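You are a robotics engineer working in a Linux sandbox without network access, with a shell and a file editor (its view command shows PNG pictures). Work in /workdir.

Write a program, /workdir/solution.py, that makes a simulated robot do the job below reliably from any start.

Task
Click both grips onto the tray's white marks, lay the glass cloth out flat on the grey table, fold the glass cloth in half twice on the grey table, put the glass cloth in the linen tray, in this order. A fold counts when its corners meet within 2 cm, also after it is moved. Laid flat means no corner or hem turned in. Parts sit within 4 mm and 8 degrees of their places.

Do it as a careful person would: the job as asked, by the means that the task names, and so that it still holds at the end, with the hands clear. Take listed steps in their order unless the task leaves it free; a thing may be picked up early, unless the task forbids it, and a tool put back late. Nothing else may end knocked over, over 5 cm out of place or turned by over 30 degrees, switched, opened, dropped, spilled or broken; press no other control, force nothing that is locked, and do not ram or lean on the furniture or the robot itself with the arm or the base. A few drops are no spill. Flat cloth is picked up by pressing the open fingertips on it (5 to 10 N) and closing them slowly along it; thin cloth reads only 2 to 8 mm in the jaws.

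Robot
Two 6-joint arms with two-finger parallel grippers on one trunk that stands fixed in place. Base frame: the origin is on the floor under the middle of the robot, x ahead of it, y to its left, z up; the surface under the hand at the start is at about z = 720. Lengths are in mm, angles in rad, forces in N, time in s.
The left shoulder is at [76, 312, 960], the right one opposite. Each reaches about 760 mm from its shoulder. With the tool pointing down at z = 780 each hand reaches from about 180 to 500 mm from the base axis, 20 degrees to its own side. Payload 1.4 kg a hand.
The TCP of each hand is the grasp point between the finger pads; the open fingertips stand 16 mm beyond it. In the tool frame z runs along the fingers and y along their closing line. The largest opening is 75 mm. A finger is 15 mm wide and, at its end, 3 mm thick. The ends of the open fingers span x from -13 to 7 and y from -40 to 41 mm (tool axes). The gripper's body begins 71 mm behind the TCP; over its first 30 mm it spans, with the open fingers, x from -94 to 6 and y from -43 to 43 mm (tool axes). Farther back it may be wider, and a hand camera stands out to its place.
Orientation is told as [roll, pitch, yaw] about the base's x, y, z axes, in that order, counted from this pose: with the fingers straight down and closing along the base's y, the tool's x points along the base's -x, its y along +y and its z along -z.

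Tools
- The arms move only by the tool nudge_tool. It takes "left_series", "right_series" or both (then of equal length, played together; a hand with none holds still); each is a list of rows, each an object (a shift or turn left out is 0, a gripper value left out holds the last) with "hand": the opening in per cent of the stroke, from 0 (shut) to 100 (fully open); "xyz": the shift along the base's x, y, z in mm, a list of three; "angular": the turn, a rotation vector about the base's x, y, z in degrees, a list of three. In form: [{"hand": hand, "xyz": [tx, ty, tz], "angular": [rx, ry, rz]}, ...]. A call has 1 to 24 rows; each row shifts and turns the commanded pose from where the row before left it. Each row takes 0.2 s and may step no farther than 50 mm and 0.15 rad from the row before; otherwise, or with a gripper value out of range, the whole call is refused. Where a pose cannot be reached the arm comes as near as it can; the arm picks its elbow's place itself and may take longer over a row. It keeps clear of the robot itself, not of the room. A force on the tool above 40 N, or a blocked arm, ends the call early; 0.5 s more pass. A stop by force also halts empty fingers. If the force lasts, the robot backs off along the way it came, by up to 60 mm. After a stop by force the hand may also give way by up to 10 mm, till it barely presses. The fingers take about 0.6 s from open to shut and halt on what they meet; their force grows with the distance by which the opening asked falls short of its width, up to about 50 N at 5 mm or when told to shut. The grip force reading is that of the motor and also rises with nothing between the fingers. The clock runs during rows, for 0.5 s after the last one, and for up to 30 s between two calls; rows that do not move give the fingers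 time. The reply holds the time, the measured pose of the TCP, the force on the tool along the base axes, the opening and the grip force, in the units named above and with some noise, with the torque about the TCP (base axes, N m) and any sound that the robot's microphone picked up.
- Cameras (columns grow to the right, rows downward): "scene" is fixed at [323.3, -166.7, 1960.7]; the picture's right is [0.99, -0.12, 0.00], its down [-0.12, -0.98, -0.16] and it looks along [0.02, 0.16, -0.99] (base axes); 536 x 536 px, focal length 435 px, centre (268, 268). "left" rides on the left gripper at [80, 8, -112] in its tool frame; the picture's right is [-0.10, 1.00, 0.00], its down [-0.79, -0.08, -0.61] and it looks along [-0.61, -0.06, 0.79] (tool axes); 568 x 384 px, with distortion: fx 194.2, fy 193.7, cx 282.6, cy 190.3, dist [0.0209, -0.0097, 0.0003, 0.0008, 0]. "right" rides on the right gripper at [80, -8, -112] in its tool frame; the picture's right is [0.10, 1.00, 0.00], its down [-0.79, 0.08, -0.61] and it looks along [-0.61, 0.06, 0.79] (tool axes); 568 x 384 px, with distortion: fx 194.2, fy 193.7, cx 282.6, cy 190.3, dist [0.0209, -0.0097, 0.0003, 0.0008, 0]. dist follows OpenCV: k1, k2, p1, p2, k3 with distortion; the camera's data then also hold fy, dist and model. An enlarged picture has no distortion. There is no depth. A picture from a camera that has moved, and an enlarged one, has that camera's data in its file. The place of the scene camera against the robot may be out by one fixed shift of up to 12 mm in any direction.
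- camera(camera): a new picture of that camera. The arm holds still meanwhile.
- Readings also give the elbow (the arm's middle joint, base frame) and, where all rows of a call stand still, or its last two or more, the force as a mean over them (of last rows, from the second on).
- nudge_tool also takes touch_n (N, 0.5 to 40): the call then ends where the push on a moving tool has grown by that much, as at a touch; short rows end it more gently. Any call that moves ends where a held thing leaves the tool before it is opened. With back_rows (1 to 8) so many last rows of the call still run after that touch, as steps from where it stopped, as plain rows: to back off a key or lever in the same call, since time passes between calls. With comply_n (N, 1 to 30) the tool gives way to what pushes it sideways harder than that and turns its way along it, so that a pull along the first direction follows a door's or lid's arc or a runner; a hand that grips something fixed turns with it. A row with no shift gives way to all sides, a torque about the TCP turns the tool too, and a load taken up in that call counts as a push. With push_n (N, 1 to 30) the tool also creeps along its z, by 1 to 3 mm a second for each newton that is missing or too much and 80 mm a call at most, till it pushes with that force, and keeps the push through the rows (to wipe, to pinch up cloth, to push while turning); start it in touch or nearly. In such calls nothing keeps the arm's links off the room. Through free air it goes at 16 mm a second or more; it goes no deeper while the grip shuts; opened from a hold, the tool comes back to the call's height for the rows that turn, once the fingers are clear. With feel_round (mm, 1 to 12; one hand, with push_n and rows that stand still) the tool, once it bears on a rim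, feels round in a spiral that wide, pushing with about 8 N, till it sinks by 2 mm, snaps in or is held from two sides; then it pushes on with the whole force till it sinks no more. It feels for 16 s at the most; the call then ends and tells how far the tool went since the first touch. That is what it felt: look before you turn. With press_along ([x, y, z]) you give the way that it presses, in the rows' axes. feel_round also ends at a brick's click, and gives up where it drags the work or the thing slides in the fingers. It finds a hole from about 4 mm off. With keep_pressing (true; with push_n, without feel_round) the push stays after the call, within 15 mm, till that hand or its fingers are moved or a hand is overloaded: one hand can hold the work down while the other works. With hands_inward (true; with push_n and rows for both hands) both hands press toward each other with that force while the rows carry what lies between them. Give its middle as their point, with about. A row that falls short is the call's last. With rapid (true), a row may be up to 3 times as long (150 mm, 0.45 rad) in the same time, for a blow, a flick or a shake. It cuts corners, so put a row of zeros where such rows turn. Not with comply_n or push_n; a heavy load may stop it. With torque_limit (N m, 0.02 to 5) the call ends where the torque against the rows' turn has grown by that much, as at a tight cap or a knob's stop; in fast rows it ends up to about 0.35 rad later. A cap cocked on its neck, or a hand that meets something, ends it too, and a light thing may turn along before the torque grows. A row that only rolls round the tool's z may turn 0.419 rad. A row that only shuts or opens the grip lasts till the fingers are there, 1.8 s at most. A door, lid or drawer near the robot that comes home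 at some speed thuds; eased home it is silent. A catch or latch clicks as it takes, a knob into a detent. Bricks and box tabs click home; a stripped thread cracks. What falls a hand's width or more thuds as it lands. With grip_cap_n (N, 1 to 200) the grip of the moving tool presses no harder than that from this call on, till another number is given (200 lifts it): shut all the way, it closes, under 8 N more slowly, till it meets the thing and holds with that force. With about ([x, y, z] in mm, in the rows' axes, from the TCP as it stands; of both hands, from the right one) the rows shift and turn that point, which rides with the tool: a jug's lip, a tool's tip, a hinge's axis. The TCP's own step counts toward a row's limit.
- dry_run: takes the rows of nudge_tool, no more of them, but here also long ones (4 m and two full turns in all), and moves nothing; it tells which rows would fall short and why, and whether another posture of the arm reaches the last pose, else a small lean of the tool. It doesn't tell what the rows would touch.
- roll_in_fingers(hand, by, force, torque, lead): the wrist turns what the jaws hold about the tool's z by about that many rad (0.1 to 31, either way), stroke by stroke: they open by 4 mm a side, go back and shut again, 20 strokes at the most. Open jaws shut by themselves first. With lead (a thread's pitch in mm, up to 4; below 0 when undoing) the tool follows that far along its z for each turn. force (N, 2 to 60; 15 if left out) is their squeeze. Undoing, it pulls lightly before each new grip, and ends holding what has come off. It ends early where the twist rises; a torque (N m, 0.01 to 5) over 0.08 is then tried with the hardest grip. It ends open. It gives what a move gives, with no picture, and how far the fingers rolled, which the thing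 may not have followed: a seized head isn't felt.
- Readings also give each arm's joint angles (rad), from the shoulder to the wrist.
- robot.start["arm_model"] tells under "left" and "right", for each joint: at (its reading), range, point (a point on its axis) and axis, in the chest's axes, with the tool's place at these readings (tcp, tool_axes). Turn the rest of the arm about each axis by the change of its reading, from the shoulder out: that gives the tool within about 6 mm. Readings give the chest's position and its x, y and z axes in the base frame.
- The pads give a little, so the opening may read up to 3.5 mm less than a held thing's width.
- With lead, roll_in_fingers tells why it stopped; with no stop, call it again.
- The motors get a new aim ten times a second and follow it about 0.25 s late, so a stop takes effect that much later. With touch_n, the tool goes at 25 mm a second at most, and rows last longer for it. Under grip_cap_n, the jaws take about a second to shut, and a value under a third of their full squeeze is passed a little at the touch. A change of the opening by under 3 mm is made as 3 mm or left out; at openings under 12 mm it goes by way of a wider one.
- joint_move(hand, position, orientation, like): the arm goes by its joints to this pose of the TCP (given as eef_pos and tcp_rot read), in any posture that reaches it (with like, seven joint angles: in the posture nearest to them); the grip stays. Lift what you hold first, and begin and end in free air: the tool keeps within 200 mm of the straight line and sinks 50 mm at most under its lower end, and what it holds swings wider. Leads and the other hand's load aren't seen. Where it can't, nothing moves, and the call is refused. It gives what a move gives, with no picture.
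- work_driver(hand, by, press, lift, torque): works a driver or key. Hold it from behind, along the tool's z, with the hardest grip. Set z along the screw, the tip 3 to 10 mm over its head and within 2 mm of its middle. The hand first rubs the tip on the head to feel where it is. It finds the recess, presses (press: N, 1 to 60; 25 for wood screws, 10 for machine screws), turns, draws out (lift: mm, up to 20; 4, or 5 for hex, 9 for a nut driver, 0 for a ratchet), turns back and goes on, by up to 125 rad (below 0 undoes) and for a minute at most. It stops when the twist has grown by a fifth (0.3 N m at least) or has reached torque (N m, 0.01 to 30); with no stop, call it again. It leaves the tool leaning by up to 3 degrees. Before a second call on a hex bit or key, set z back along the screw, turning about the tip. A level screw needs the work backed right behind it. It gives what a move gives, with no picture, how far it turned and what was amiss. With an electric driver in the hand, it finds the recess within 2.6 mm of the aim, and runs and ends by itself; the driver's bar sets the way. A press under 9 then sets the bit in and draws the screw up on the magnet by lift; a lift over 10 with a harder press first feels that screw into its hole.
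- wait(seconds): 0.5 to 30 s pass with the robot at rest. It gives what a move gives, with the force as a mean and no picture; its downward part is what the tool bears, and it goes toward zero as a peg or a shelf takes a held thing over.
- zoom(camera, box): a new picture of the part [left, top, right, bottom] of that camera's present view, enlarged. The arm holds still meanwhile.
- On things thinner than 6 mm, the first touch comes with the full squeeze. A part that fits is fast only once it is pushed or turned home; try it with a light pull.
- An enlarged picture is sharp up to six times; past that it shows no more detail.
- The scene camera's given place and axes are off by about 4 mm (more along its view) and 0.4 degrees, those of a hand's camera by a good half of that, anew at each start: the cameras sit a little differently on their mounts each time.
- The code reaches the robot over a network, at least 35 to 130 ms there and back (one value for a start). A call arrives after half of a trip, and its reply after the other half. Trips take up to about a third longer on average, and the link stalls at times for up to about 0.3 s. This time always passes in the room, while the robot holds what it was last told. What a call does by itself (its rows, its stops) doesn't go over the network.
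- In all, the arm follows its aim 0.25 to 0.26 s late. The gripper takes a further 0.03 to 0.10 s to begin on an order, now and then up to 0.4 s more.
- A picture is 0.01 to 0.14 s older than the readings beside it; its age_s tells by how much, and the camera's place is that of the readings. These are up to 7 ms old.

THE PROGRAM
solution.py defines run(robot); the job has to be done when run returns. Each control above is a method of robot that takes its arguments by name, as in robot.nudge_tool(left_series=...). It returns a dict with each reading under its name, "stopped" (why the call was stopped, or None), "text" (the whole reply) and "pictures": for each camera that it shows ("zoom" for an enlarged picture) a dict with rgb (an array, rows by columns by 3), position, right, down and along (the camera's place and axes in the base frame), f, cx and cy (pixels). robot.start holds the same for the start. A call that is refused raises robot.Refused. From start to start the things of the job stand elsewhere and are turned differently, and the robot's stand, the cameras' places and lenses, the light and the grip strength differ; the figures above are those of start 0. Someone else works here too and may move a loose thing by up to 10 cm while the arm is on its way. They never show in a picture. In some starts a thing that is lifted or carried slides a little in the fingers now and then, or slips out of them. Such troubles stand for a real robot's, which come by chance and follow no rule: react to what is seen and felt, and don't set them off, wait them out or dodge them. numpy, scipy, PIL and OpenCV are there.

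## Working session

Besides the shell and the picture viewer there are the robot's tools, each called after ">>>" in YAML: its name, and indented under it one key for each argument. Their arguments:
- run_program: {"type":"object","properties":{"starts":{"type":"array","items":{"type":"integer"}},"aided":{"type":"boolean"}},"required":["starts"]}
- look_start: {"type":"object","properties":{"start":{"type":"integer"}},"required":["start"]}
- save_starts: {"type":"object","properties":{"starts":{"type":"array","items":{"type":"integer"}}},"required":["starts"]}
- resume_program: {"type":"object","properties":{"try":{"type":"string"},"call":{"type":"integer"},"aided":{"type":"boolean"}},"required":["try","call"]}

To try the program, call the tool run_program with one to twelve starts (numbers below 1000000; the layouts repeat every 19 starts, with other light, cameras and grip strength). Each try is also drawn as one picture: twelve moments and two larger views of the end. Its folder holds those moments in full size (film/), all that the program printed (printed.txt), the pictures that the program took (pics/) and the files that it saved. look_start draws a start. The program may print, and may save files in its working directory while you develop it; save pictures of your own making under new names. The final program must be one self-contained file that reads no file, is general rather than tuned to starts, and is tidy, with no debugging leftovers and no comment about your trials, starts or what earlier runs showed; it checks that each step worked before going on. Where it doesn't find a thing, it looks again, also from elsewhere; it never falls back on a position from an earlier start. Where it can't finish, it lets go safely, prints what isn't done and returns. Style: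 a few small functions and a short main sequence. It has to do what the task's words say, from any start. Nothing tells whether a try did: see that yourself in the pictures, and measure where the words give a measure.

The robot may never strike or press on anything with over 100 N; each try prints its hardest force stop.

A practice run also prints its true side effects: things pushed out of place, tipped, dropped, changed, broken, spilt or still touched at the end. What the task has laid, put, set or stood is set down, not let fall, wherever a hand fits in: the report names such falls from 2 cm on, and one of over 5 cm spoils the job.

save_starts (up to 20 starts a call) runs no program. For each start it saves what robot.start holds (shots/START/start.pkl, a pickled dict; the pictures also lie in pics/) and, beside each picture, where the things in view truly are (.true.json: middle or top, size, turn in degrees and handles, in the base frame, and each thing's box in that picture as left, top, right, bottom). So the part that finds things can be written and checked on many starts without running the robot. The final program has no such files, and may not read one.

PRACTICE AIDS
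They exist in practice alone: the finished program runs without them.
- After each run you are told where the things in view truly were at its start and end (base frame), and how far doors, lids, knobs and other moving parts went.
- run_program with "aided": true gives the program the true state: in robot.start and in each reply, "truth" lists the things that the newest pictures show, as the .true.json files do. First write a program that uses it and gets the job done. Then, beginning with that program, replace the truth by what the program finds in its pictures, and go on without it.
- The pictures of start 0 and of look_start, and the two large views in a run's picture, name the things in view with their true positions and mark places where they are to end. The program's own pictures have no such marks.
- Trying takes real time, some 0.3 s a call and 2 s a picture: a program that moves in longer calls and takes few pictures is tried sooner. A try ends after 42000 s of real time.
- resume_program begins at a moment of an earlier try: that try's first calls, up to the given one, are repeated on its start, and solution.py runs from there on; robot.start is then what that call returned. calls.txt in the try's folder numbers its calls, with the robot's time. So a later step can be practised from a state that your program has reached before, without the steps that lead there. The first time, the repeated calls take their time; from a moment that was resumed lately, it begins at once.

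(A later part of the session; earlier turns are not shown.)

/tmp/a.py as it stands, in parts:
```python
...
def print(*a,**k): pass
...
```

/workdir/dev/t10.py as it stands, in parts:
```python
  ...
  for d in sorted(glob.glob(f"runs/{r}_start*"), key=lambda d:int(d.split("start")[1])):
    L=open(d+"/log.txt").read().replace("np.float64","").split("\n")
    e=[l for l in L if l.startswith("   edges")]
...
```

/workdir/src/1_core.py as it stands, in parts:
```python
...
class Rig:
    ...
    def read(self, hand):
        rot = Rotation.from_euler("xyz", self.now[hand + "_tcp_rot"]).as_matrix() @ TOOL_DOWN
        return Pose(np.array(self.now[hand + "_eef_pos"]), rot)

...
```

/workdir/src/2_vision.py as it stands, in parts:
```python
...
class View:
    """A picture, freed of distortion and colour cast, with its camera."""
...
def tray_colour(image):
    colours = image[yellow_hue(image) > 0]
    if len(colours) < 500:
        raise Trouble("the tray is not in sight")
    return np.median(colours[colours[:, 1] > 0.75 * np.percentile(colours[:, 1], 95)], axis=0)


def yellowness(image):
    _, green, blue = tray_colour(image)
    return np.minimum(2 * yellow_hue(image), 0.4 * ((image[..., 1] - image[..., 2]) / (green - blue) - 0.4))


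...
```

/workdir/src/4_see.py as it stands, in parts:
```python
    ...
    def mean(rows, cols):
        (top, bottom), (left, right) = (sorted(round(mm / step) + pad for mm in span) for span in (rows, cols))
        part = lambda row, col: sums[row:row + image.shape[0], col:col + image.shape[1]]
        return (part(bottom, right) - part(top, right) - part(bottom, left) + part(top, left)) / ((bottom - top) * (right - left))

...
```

View /workdir/m.png

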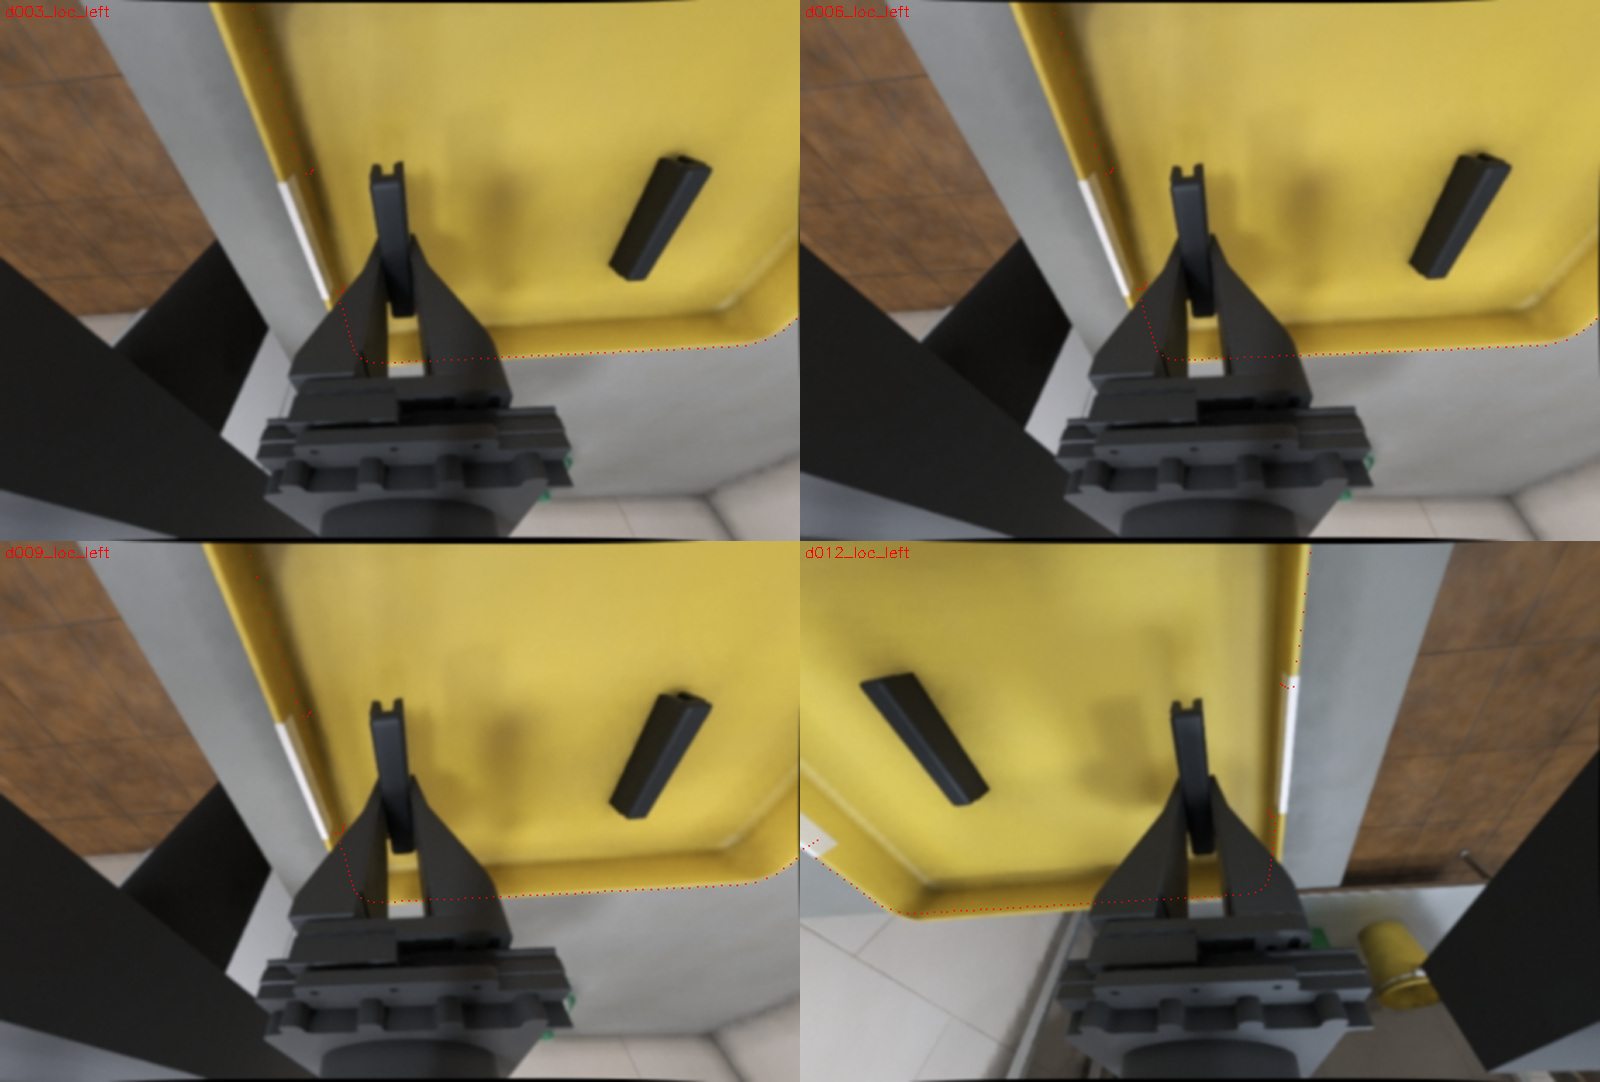

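```bash
cd /workdir && cat dev/off.py | head -50; ls runs/177_start110/pics | head -20; cat mk.sh
```

```text
# offline helper: load the sources with a fake robot made from a saved start
import sys,pickle,json,glob,builtins,os
os.chdir('/workdir')
for f in ('1_core','0_dev','2_vision','3_tray','4_see','5_cloth','6_main'): exec(open(f'src/{f}.py').read())
def save(*a): pass
class Fake:
    def __init__(s,n): s.start=pickle.load(open(f'shots/{n}/start.pkl','rb'))
def fake(n):
    n = n if os.path.exists(f"shots/{n}") else n % 19
    rig=Rig(Fake(n)); rig.look=lambda c,h: rig.scene
    rig.truth=json.load(open(glob.glob(f'shots/{n}/pics/*scene.true.json')[0]))['things']
    return rig
000_left.json
000_left.png
000_right.json
000_right.png
000_scene.json
000_scene.png
003_zoom.json
003_zoom.png
004_zoom.json
004_zoom.png
005_zoom.json
005_zoom.png
006_zoom.json
006_zoom.png
007_zoom.json
007_zoom.png
011_left.json
011_left.png
014_left.json
014_left.png
#!/bin/bash
cat "$@" > /workdir/solution.py; python3 -m py_compile /workdir/solution.py && echo built; date
```

```bash
cd /workdir && ls runs/177_start110/pics/*left.png | head -16; cat runs/177_start110/pics/011_left.json; cat > dev/u1.py <<'E'
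exec(open('/workdir/dev/off.py').read())
from PIL import Image
def load(p):
    j=json.load(open(p[:-4]+'.json')); j['rgb']=np.array(Image.open(p).convert('RGB')); return j
if __name__=='__main__':
    ims=[]
    for p in sys.argv[1:]:
        v=View(load(p)); y=yellowness(v.image)
        builtins.print(p, tray_colour(v.image), v.image[90,195:215:3].round().tolist())
        im=v.image.copy(); im[y<=0]*=0.4; im[y<=0,2]+=100
        ims.append(np.hstack([v.image,im]))
    cv2.imwrite('m.png',np.clip(np.vstack(ims),0,255).astype(np.uint8)[:,:,::-1])
E
python3 dev/u1.py $(ls runs/177_start110/pics/*left.png | sed -n '2,4p')
```

```text
runs/177_start110/pics/000_left.png
runs/177_start110/pics/011_left.png
runs/177_start110/pics/014_left.png
runs/177_start110/pics/023_left.png
runs/177_start110/pics/037_left.png
runs/177_start110/pics/039_left.png
runs/177_start110/pics/052_left.png
runs/177_start110/pics/066_left.png
runs/177_start110/pics/068_left.png
runs/177_start110/pics/077_left.png
runs/177_start110/pics/090_left.png
runs/177_start110/pics/093_left.png
runs/177_start110/pics/103_left.png
runs/177_start110/pics/107_left.png
runs/177_start110/pics/110_left.png
runs/177_start110/pics/163_left.png
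{"position": [403.4, 355.6, 955.8], "right": [0.9977, -0.0678, -0.003], "down": [-0.0517, -0.7871, 0.6146], "along": [-0.0441, -0.6131, -0.7888], "f": 194.2, "cx": 282.6, "cy": 190.3, "fy": 193.7, "dist": [0.0209, -0.0097, 0.0003, 0.0008, 0], "model": "radial", "age_s": 0.037}runs/177_start110/pics/011_left.png [189.6 166.7  79. ] [[178.0, 154.0, 69.0], [179.0, 156.0, 70.0], [182.0, 158.0, 71.0], [184.0, 160.0, 74.0], [185.0, 162.0, 76.0], [186.0, 162.0, 76.0], [186.0, 163.0, 77.0]]
runs/177_start110/pics/014_left.png [182.6 159.5  73.7] [[179.0, 156.0, 73.0], [179.0, 156.0, 73.0], [179.0, 156.0, 74.0], [179.0, 156.0, 73.0], [180.0, 156.0, 73.0], [180.0, 156.0, 73.0], [179.0, 156.0, 72.0]]
runs/177_start110/pics/023_left.png [194.6 171.4  79.3] [[111.0, 82.0, 24.0], [107.0, 78.0, 22.0], [104.0, 76.0, 22.0], [99.0, 73.0, 21.0], [89.0, 65.0, 19.0], [82.0, 62.0, 20.0], [88.0, 68.0, 28.0]]
```

View /workdir/m.png

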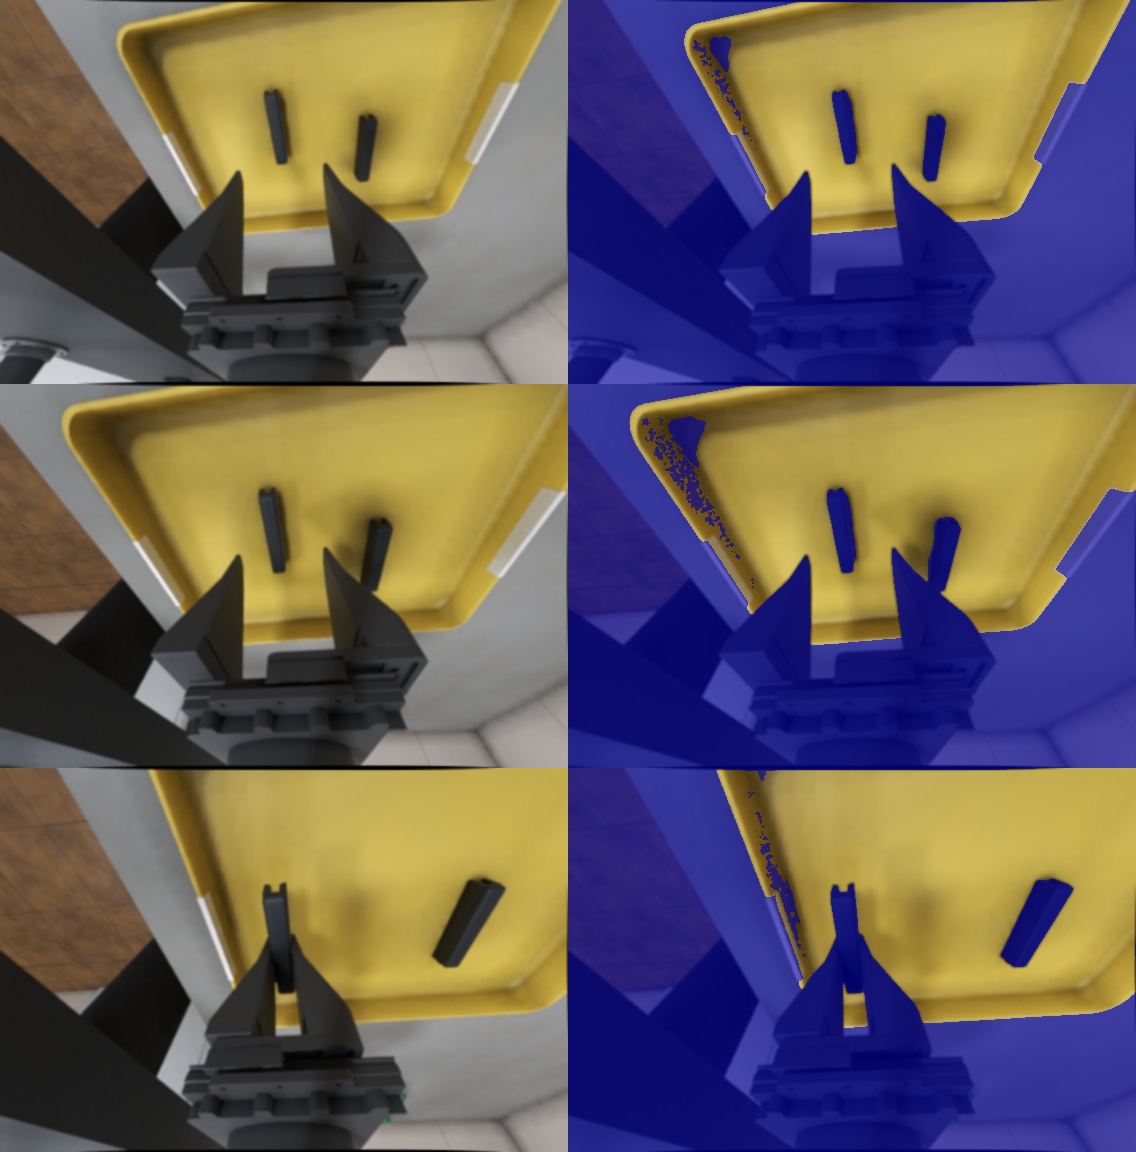

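```bash
cd /workdir && cat > dev/u2.py <<'E'
import glob,re,sys
import numpy as np
rows=[]
for f in sorted(glob.glob('runs/1[2-9][0-9]_start*/log.txt')):
    L=open(f).read().split('\n')
    if any('RESUMED' in l for l in L[:3]): continue
    seq=[];over=None;out=[]
    for i,l in enumerate(L):
        if l.strip().startswith('mark '): seq=[];over=None;ins=[]; first=None
        if 'TRUE grip over' in l and not seq and float(re.findall(r'\] \[([\d.]+),',l)[0])>755:
            over=[float(x) for x in re.findall(r'in tray \[(.*?)\]',l)[0].split()]
        m=re.match(r'\s+in (\S+) (\d+)',l)
        if m: ins.append(m[1])
        m=re.match(r'\s+press (\S+) (\d+) \[(.*?)\]',l)
        if m: seq.append((m[1],m[2]))
        if 'heard: snap' in l:
            m=re.match(r'\s+(press|in) (\S+) (\d+) \[(.*?)\]',L[i+1])
            fin=None
            for k in L[i:i+8]:
                if 'TRUE grip  in tray' in k and '748' in k and over:
                    v=[float(x) for x in re.findall(r'in tray \[(.*?)\]',k)[0].split()]
                    if v[0]*over[0]>0: fin=v[1];break
            if m and over: rows.append((f[5:-8],over,ins[-1] if ins else None,m[1],m[2],m[3],fin))
from collections import Counter
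print(len(rows),Counter((r[4]) for r in rows if r[3]=='press'),Counter(r[5] for r in rows),Counter(r[2] for r in rows))
for s in (-1,1):
    o=np.array([r[1] for r in rows if r[1][0]*s>0]); print(s,o.mean(0),o.std(0))
    fin=np.array([r[6] for r in rows if r[1][0]*s>0 and r[6] is not None]); print('  fin',fin.mean(),fin.std(),fin.min(),fin.max())
for r in rows:
    if r[4]!='0': print(r)
E
python3 dev/u2.py; awk '/^STEP/{f=($0=="STEP slide")} f' runs/177_start89/log.txt | sed 's/np.float64//g; s/array//g; s/  */ /g' | cut -c1-220; grep "edges" runs/177_start89/log.txt
```

```text
106 Counter({'0': 95, '-2.5': 6, '5': 2, '2.5': 1, '-5': 1}) Counter({'16': 89, '9': 13, '22': 3, '27': 1}) Counter({'0': 95, '-1.4': 6, '1.4': 4, '-2.8': 1})
-1 [-163.07962963   -1.18703704] [0.839175   1.70000504]
  fin -0.25925925925925924 0.8141158618331547 -2.0 1.5
1 [162.53076923   1.56730769] [1.36867966 2.14921463]
  fin 0.09615384615384616 0.9645568010673126 -1.8 1.8
('156_start59', [-163.1, -0.5], '0', 'press', '2.5', '16', -0.5)
('156_start59', [163.3, 4.7], '0', 'press', '-2.5', '16', 1.6)
('157_start63', [162.0, 3.8], '0', 'press', '5', '16', -0.2)
('157_start64', [164.9, 6.8], '-1.4', 'press', '5', '16', 0.7)
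('157_start66', [163.0, 3.0], '0', 'press', '-2.5', '16', -0.8)
('165_start93', [163.2, -5.2], '0', 'press', '-2.5', '9', -0.2)
('171_start94', [163.4, 2.5], '0', 'press', '-2.5', '16', -1.5)
('171_start96', [161.0, 4.0], '0', 'press', '-2.5', '16', 1.0)
('177_start103', [162.0, 3.9], '0', 'press', '-2.5', '16', -0.2)
('177_start110', [-161.1, -6.2], '0', 'press', '-5', '16', -2.0)
STEP slide
 end [-1 -1 -1 -4 -6 -9 -8 -7 -7 -5]
 end [ -3 0 0 -1 -2 -16 -4 -5 -6 -7 -8]
 locate#72 left chg [ 0.4 -0.4 -0.7] [-0.2 0. 0.2] err [0.1 4.3 1.7] [ 0.9 -2.5 -1. ] sd [0.7 0.9 1. ] [0.3 0.2 0.2] fit 499 / 691 chi 0.3
 locate#73 left chg [ 0.2 1.3 -1.8] [ 0.4 -0.1 0.2] err [0.6 3.8 1.2] [ 0.7 -2.5 -0.7] sd [0.4 0.6 0.7] [0.3 0.2 0.2] fit 531 / 809 chi 2.6
 miss [ 2.6 10.7 0. ]
 seen [ 2.6 10.7 0. ]
 miss [2. 1.9 0. ]
 seen [2. 1.9 0. ]
 peek slid [[343, 505, 739]] c0 [258 542 703] 0-3 [ -5 -10 10] 1-2 [ -9 -12 5] 0-1 [-4 1 1] 3-2 [-8 -1 -4]
 tray [618. 384.3] 1.15 [([620.0, 374.0, 740.0], 1.0)]
 TRUE cloth [[258, 542, 703], [261, 541, 701], [270, 553, 697], [263, 551, 692]] 0.25 739.0 01,12,23,30,02,13: [ 3.7 15.5 8.8 15.1 17.3 13.6] {}
STATE 421.3 {'state': [-0.00146, 0.00065, 0.00406, -0.03477, 0.03606, -0.01615, 0.00919, 0.01821, -0.03576, 0.05706, 0.02429, 0.14204, -8.89958, 1.97895, 1.06009, -0.86184, 1.1575, -0.50463, 0.21515, 2.22816, 0.12594]}
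 box [355.9 456.5 722. ] [297.7 182. ] -3.8 folds 3 edge 534.4692724190016
   edges 534.4692724190016 [(157.0, 514.0)]
```

```bash
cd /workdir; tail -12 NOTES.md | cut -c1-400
```

```text
(no output)
```

```bash
cd /workdir && for s in 103 112 106 105 107; do echo == $s; awk '/^STEP spread/{n++} n==2' runs/177_start$s/log.txt | grep "near\|felt\|peek pinched\|shut\|peek pressed\|Looking" | sed 's/np.float64//g; s/array//g; s/  */ /g' | cut -c1-150 | head -24; done
```

```text
== 103
 near right [(0.93, [-15.0, -15.0], -30, 'right', True)]
 near right [(0.93, [-2.3, 0.5], -30, 'right', True)]
 felt [((0.3), (0.2))] [12.5] [([-1.2, 1.2, -0. ])]
 peek pressed [[327, -347, 736]] c0 [393 -9 721] 0-3 [ 72 355 0] 1-2 [ 96 153 -12] 0-1 [-189 133 0] 3-2 [-165 -69 -12]
 shut [([1.7, 0.2, 3. ])]
 peek pinched [2.0] [[328, -347, 759]] c0 [393 -9 721] 0-3 [ 60 332 -4] 1-2 [ 96 153 -11] 0-1 [-189 133 0] 3-2 [-153 -46 -7]
 near left [(0.88, [1.2, -6.6], -3, 'left', True)]
 near left [(0.9, [0.6, -2.3], -3, 'left', True)]
 felt [((-4.4), (-0.02))] [17.9] [([-3.1, -0.6, 0.1])]
 felt [((-0.4), (0.02))] [16.5] [([-0.6, -0. , 0.1])]
 peek pressed [[396, -42, 737]] c0 [394 -25 721] 0-3 [ 52 302 0] 1-2 [ 96 152 -11] 0-1 [-188 117 0] 3-2 [-144 -33 -11]
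 shut [([ 1.9, -3.1, 3. ])]
 peek pinched [3.8] [[393, -39, 751]] c0 [390 -40 734] 0-3 [ 48 287 13] 1-2 [ 99 154 -12] 0-1 [-195 100 13] 3-2 [-144 -33 -12]
 near left [(0.89, [88.3, -71.7], 12, 'left', True), (0.73, [2.9, -2.5], -18, 'left', True)]
 near left []
Looking again: the corner is no longer there.
== 112
 near right [(0.94, [-16.3, -7.3], -30, 'right', True)]
 near right [(0.94, [-0.0, 1.5], -30, 'right', True)]
 felt [((1.0), (0.41))] [13.0] [([ 1. , 1. , -0.1])]
 peek pressed [[280, -256, 736]] c0 [360 80 721] 0-3 [ 87 343 1] 1-2 [101 146 -11] 0-1 [-177 129 0] 3-2 [-163 -68 -12]
 shut [([-1.2, 1. , 0.9])]
 peek pinched [2.2] [[279, -256, 756]] c0 [360 80 721] 0-3 [ 76 322 -4] 1-2 [101 146 -11] 0-1 [-177 129 0] 3-2 [-152 -47 -7]
 near left [(0.88, [11.2, -6.1], -3, 'left', True)]
 near left [(0.91, [2.6, -2.9], -3, 'left', True)]
 felt [((-5.5), (-0.05))] [20.8] [([-3.6, 0.7, 0.1])]
 felt [((-0.2), (0.16))] [17.0] [([-0.6, 1. , 0. ])]
 peek pressed [[377, 32, 737]] c0 [364 65 721] 0-3 [ 70 291 0] 1-2 [102 146 -11] 0-1 [-174 114 0] 3-2 [-142 -31 -11]
 shut [([-1. , 0.3, 1.8])]
 peek pinched [3.8] [[373, 35, 754]] c0 [357 50 737] 0-3 [ 63 276 16] 1-2 [102 147 -11] 0-1 [-181 98 16] 3-2 [-142 -31 -11]
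 near left [(0.9, [85.5, -76.1], 9, 'left', True), (0.68, [-6.2, -36.0], -9, 'left', True)]
 near left []
Looking again: the corner is no longer there.
== 106
 near right [(0.92, [-9.9, -12.2], -30, 'right', True)]
 near right [(0.93, [-1.6, 0.7], -30, 'right', True)]
 felt [((0.9), (0.27))] [13.4] [([ 0.2, 0.9, -0.1])]
 peek pressed [[286, -293, 736]] c0 [360 28 721] 0-3 [ 86 341 1] 1-2 [100 148 -11] 0-1 [-177 125 0] 3-2 [-163 -68 -12]
 shut [([0. , 0.5, 0.9])]
 peek pinched [2.5] [[284, -292, 757]] c0 [360 28 721] 0-3 [ 76 320 -4] 1-2 [101 148 -11] 0-1 [-177 125 0] 3-2 [-152 -47 -7]
 near left [(0.88, [4.5, -10.0], -6, 'left', True)]
 near left [(0.88, [0.7, -0.8], -6, 'left', True)]
 felt [((-5.2), (-0.02))] [18.8] [([-4. , 1.2, 0.1])]
 felt [((-0.6), (0.33))] [15.3] [([-1.3, 0.6, 0. ])]
 peek pressed [[367, -2, 737]] c0 [361 30 720] 0-3 [ 66 306 -1] 1-2 [101 148 -11] 0-1 [-176 127 -1] 3-2 [-141 -31 -11]
 shut [([0.8, 1.2, 3.1])]
 peek pinched [3.6] [[363, 3, 754]] c0 [352 14 741] 0-3 [ 57 290 20] 1-2 [103 149 -11] 0-1 [-187 110 20] 3-2 [-141 -31 -11]
 near left [(0.9, [-10.3, 16.5], 6, 'left', True), (0.7, [58.6, -79.3], 9, 'left', True)]
 near left [(0.75, [-6.6, -56.6], 18, 'left', True), (0.74, [-0.5, -1.4], 12, 'left', True)]
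 felt [((0.1), (-0.76))] [16.5] [([-1. , 0.4, -0. ])]
 peek pressed [[369, 15, 736]] c0 [358 40 720] 0-3 [ 63 316 -1] 1-2 [103 148 -10] 0-1 [-181 137 -2] 3-2 [-141 -31 -11]
 shut [([2.7, 0.3, 2.6])]
 peek pinched [3.1] [[368, 18, 752]] c0 [360 22 721] 0-3 [ 65 298 0] 1-2 [104 147 -11] 0-1 [-180 119 0] 3-2 [-141 -32 -11]
== 105
 near right [(0.94, [-1.6, -7.7], -30, 'right', True)]
 near right [(0.94, [0.1, -0.3], -30, 'right', True)]
 felt [((0.1), (0.58))] [12.8] [([3.1, 0.1, 0. ])]
 felt [((0.1), (0.35))] [12.6] [([ 1.3, 1. , -0. ])]
 peek pressed [[289, -239, 736]] c0 [362 83 721] 0-3 [ 88 346 1] 1-2 [103 146 -11] 0-1 [-177 132 0] 3-2 [-162 -68 -12]
 shut [([-0.4, 0.3, 1.9])]
 peek pinched [2.1] [[287, -238, 757]] c0 [362 83 721] 0-3 [ 77 325 -5] 1-2 [103 146 -11] 0-1 [-177 132 0] 3-2 [-151 -47 -6]
 near left [(0.89, [0.2, -8.6], -9, 'left', True)]
 near left [(0.89, [-0.0, -1.8], -9, 'left', True)]
 felt [((-0.3), (0.15))] [16.0] [([-1.4, -0.1, 0. ])]
 peek pressed [[355, 49, 737]] c0 [362 83 721] 0-3 [ 66 311 -1] 1-2 [103 146 -11] 0-1 [-177 132 0] 3-2 [-140 -33 -10]
 shut [([ 1.7, -1.4, 2.5])]
 peek pinched [2.1] [[353, 49, 755]] c0 [354 62 724] 0-3 [ 58 290 2] 1-2 [103 146 -11] 0-1 [-185 111 3] 3-2 [-140 -33 -10]
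 felt [((2.3), (0.63))] [12.6] [([-1.5, -0.7, -0.2])]
 felt [((0.4), (0.37))] [14.5] [([ 0.2, -0.4, -0.1])]
 peek pressed [[440, 183, 736]] c0 [286 194 721] 0-3 [ -7 491 -2] 1-2 [ -6 488 1] 0-1 [-333 3 -1] 3-2 [-332 0 2]
 shut [([ 0.7, -0.8, 2.8])]
 peek pinched [2.4] [[439, 183, 758]] c0 [302 201 721] 0-3 [ 10 496 -2] 1-2 [-32 494 0] 0-1 [-293 0 0] 3-2 [-335 -2 2]
 felt [((-1.7), (0.14))] [14.3] [([-0.9, 0. , 0.2])]
 peek pressed [[446, -272, 737]] c0 [302 201 721] 0-3 [ 11 494 -2] 1-2 [-30 494 0] 0-1 [-293 0 0] 3-2 [-334 0 2]
 shut [([-0.1, -0.2, 3.3])]
 peek pinched [2.1] [[446, -272, 758]] c0 [302 199 721] 0-3 [ -9 498 -2] 1-2 [-10 495 0] 0-1 [-294 1 0] 3-2 [-295 -2 2]
 felt [((-1.0), (0.4))] [15.2] [([-2.1, -0.7, 0.1])]
 peek pressed [[434, -275, 738]] c0 [357 196 723] 0-3 [ -3 495 -1] 1-2 [ -2 495 0] 0-1 [-9 3 2] 3-2 [-8 3 3]
== 107
 near right [(0.94, [-10.6, -1.4], -30, 'right', True)]
 near right [(0.9, [0.8, -0.1], -27, 'right', True)]
 felt [((1.2), (0.41))] [15.0] [([-0.2, 0.9, -0. ])]
 peek pressed [[392, -347, 736]] c0 [431 -21 721] 0-3 [ 60 342 1] 1-2 [ 94 149 -10] 0-1 [-200 125 0] 3-2 [-166 -68 -11]
 shut [([ 2.1, -0.3, 1.6])]
 peek pinched [2.7] [[389, -347, 756]] c0 [431 -21 721] 0-3 [ 53 323 -4] 1-2 [ 95 149 -10] 0-1 [-200 125 0] 3-2 [-158 -49 -6]
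 near left [(0.88, [-0.5, -9.5], -6, 'left', True)]
 near left [(0.87, [-1.5, -2.1], -6, 'left', True)]
 felt [((0.4), (-0.03))] [15.5] [([-1.8, -1.9, -0. ])]
 peek pressed [[441, -70, 736]] c0 [431 -21 721] 0-3 [ 40 305 0] 1-2 [ 95 149 -10] 0-1 [-200 125 0] 3-2 [-145 -31 -10]
 shut [([-0.2, -1.1, 4.6])]
 peek pinched [2.1] [[439, -68, 756]] c0 [423 -43 724] 0-3 [ 32 283 3] 1-2 [ 95 150 -10] 0-1 [-208 102 3] 3-2 [-145 -31 -10]
 felt [((2.8), (0.55))] [12.1] [([ 0.2, -1.1, -0.2])]
 felt [((0.6), (0.23))] [14.3] [([ 0. , -1. , -0.1])]
 peek pressed [[457, 96, 736]] c0 [282 124 721] 0-3 [ -7 492 0] 1-2 [ -7 486 0] 0-1 [-333 5 0] 3-2 [-333 -1 0]
 shut [([ 1.7, -1.5, 3.1])]
 peek pinched [2.1] [[457, 96, 756]] c0 [300 130 721] 0-3 [ 12 496 0] 1-2 [-29 494 0] 0-1 [-294 1 0] 3-2 [-335 -1 0]
 felt [((-2.5), (0.08))] [16.0] [([ 0.2, -0.6, 0.3])]
 felt [((-0.2), (-0.52))] [14.2] [([-0.2, 0.1, 0.1])]
 peek pressed [[462, -359, 737]] c0 [300 130 721] 0-3 [ 14 494 0] 1-2 [-26 494 0] 0-1 [-294 1 0] 3-2 [-334 1 0]
 shut [([ 2.4, -1. , 3.1])]
 peek pinched [2.1] [[463, -360, 758]] c0 [299 126 721] 0-3 [-10 497 0] 1-2 [-10 495 0] 0-1 [-295 0 0] 3-2 [-295 -2 0]
 felt [((0.5), (0.16))] [16.8] [([-1.3, -0.6, -0.1])]
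 peek pressed [[439, -367, 737]] c0 [340 120 722] 0-3 [ -3 494 -1] 1-2 [ -3 494 0] 0-1 [-9 3 1] 3-2 [-9 3 2]
```

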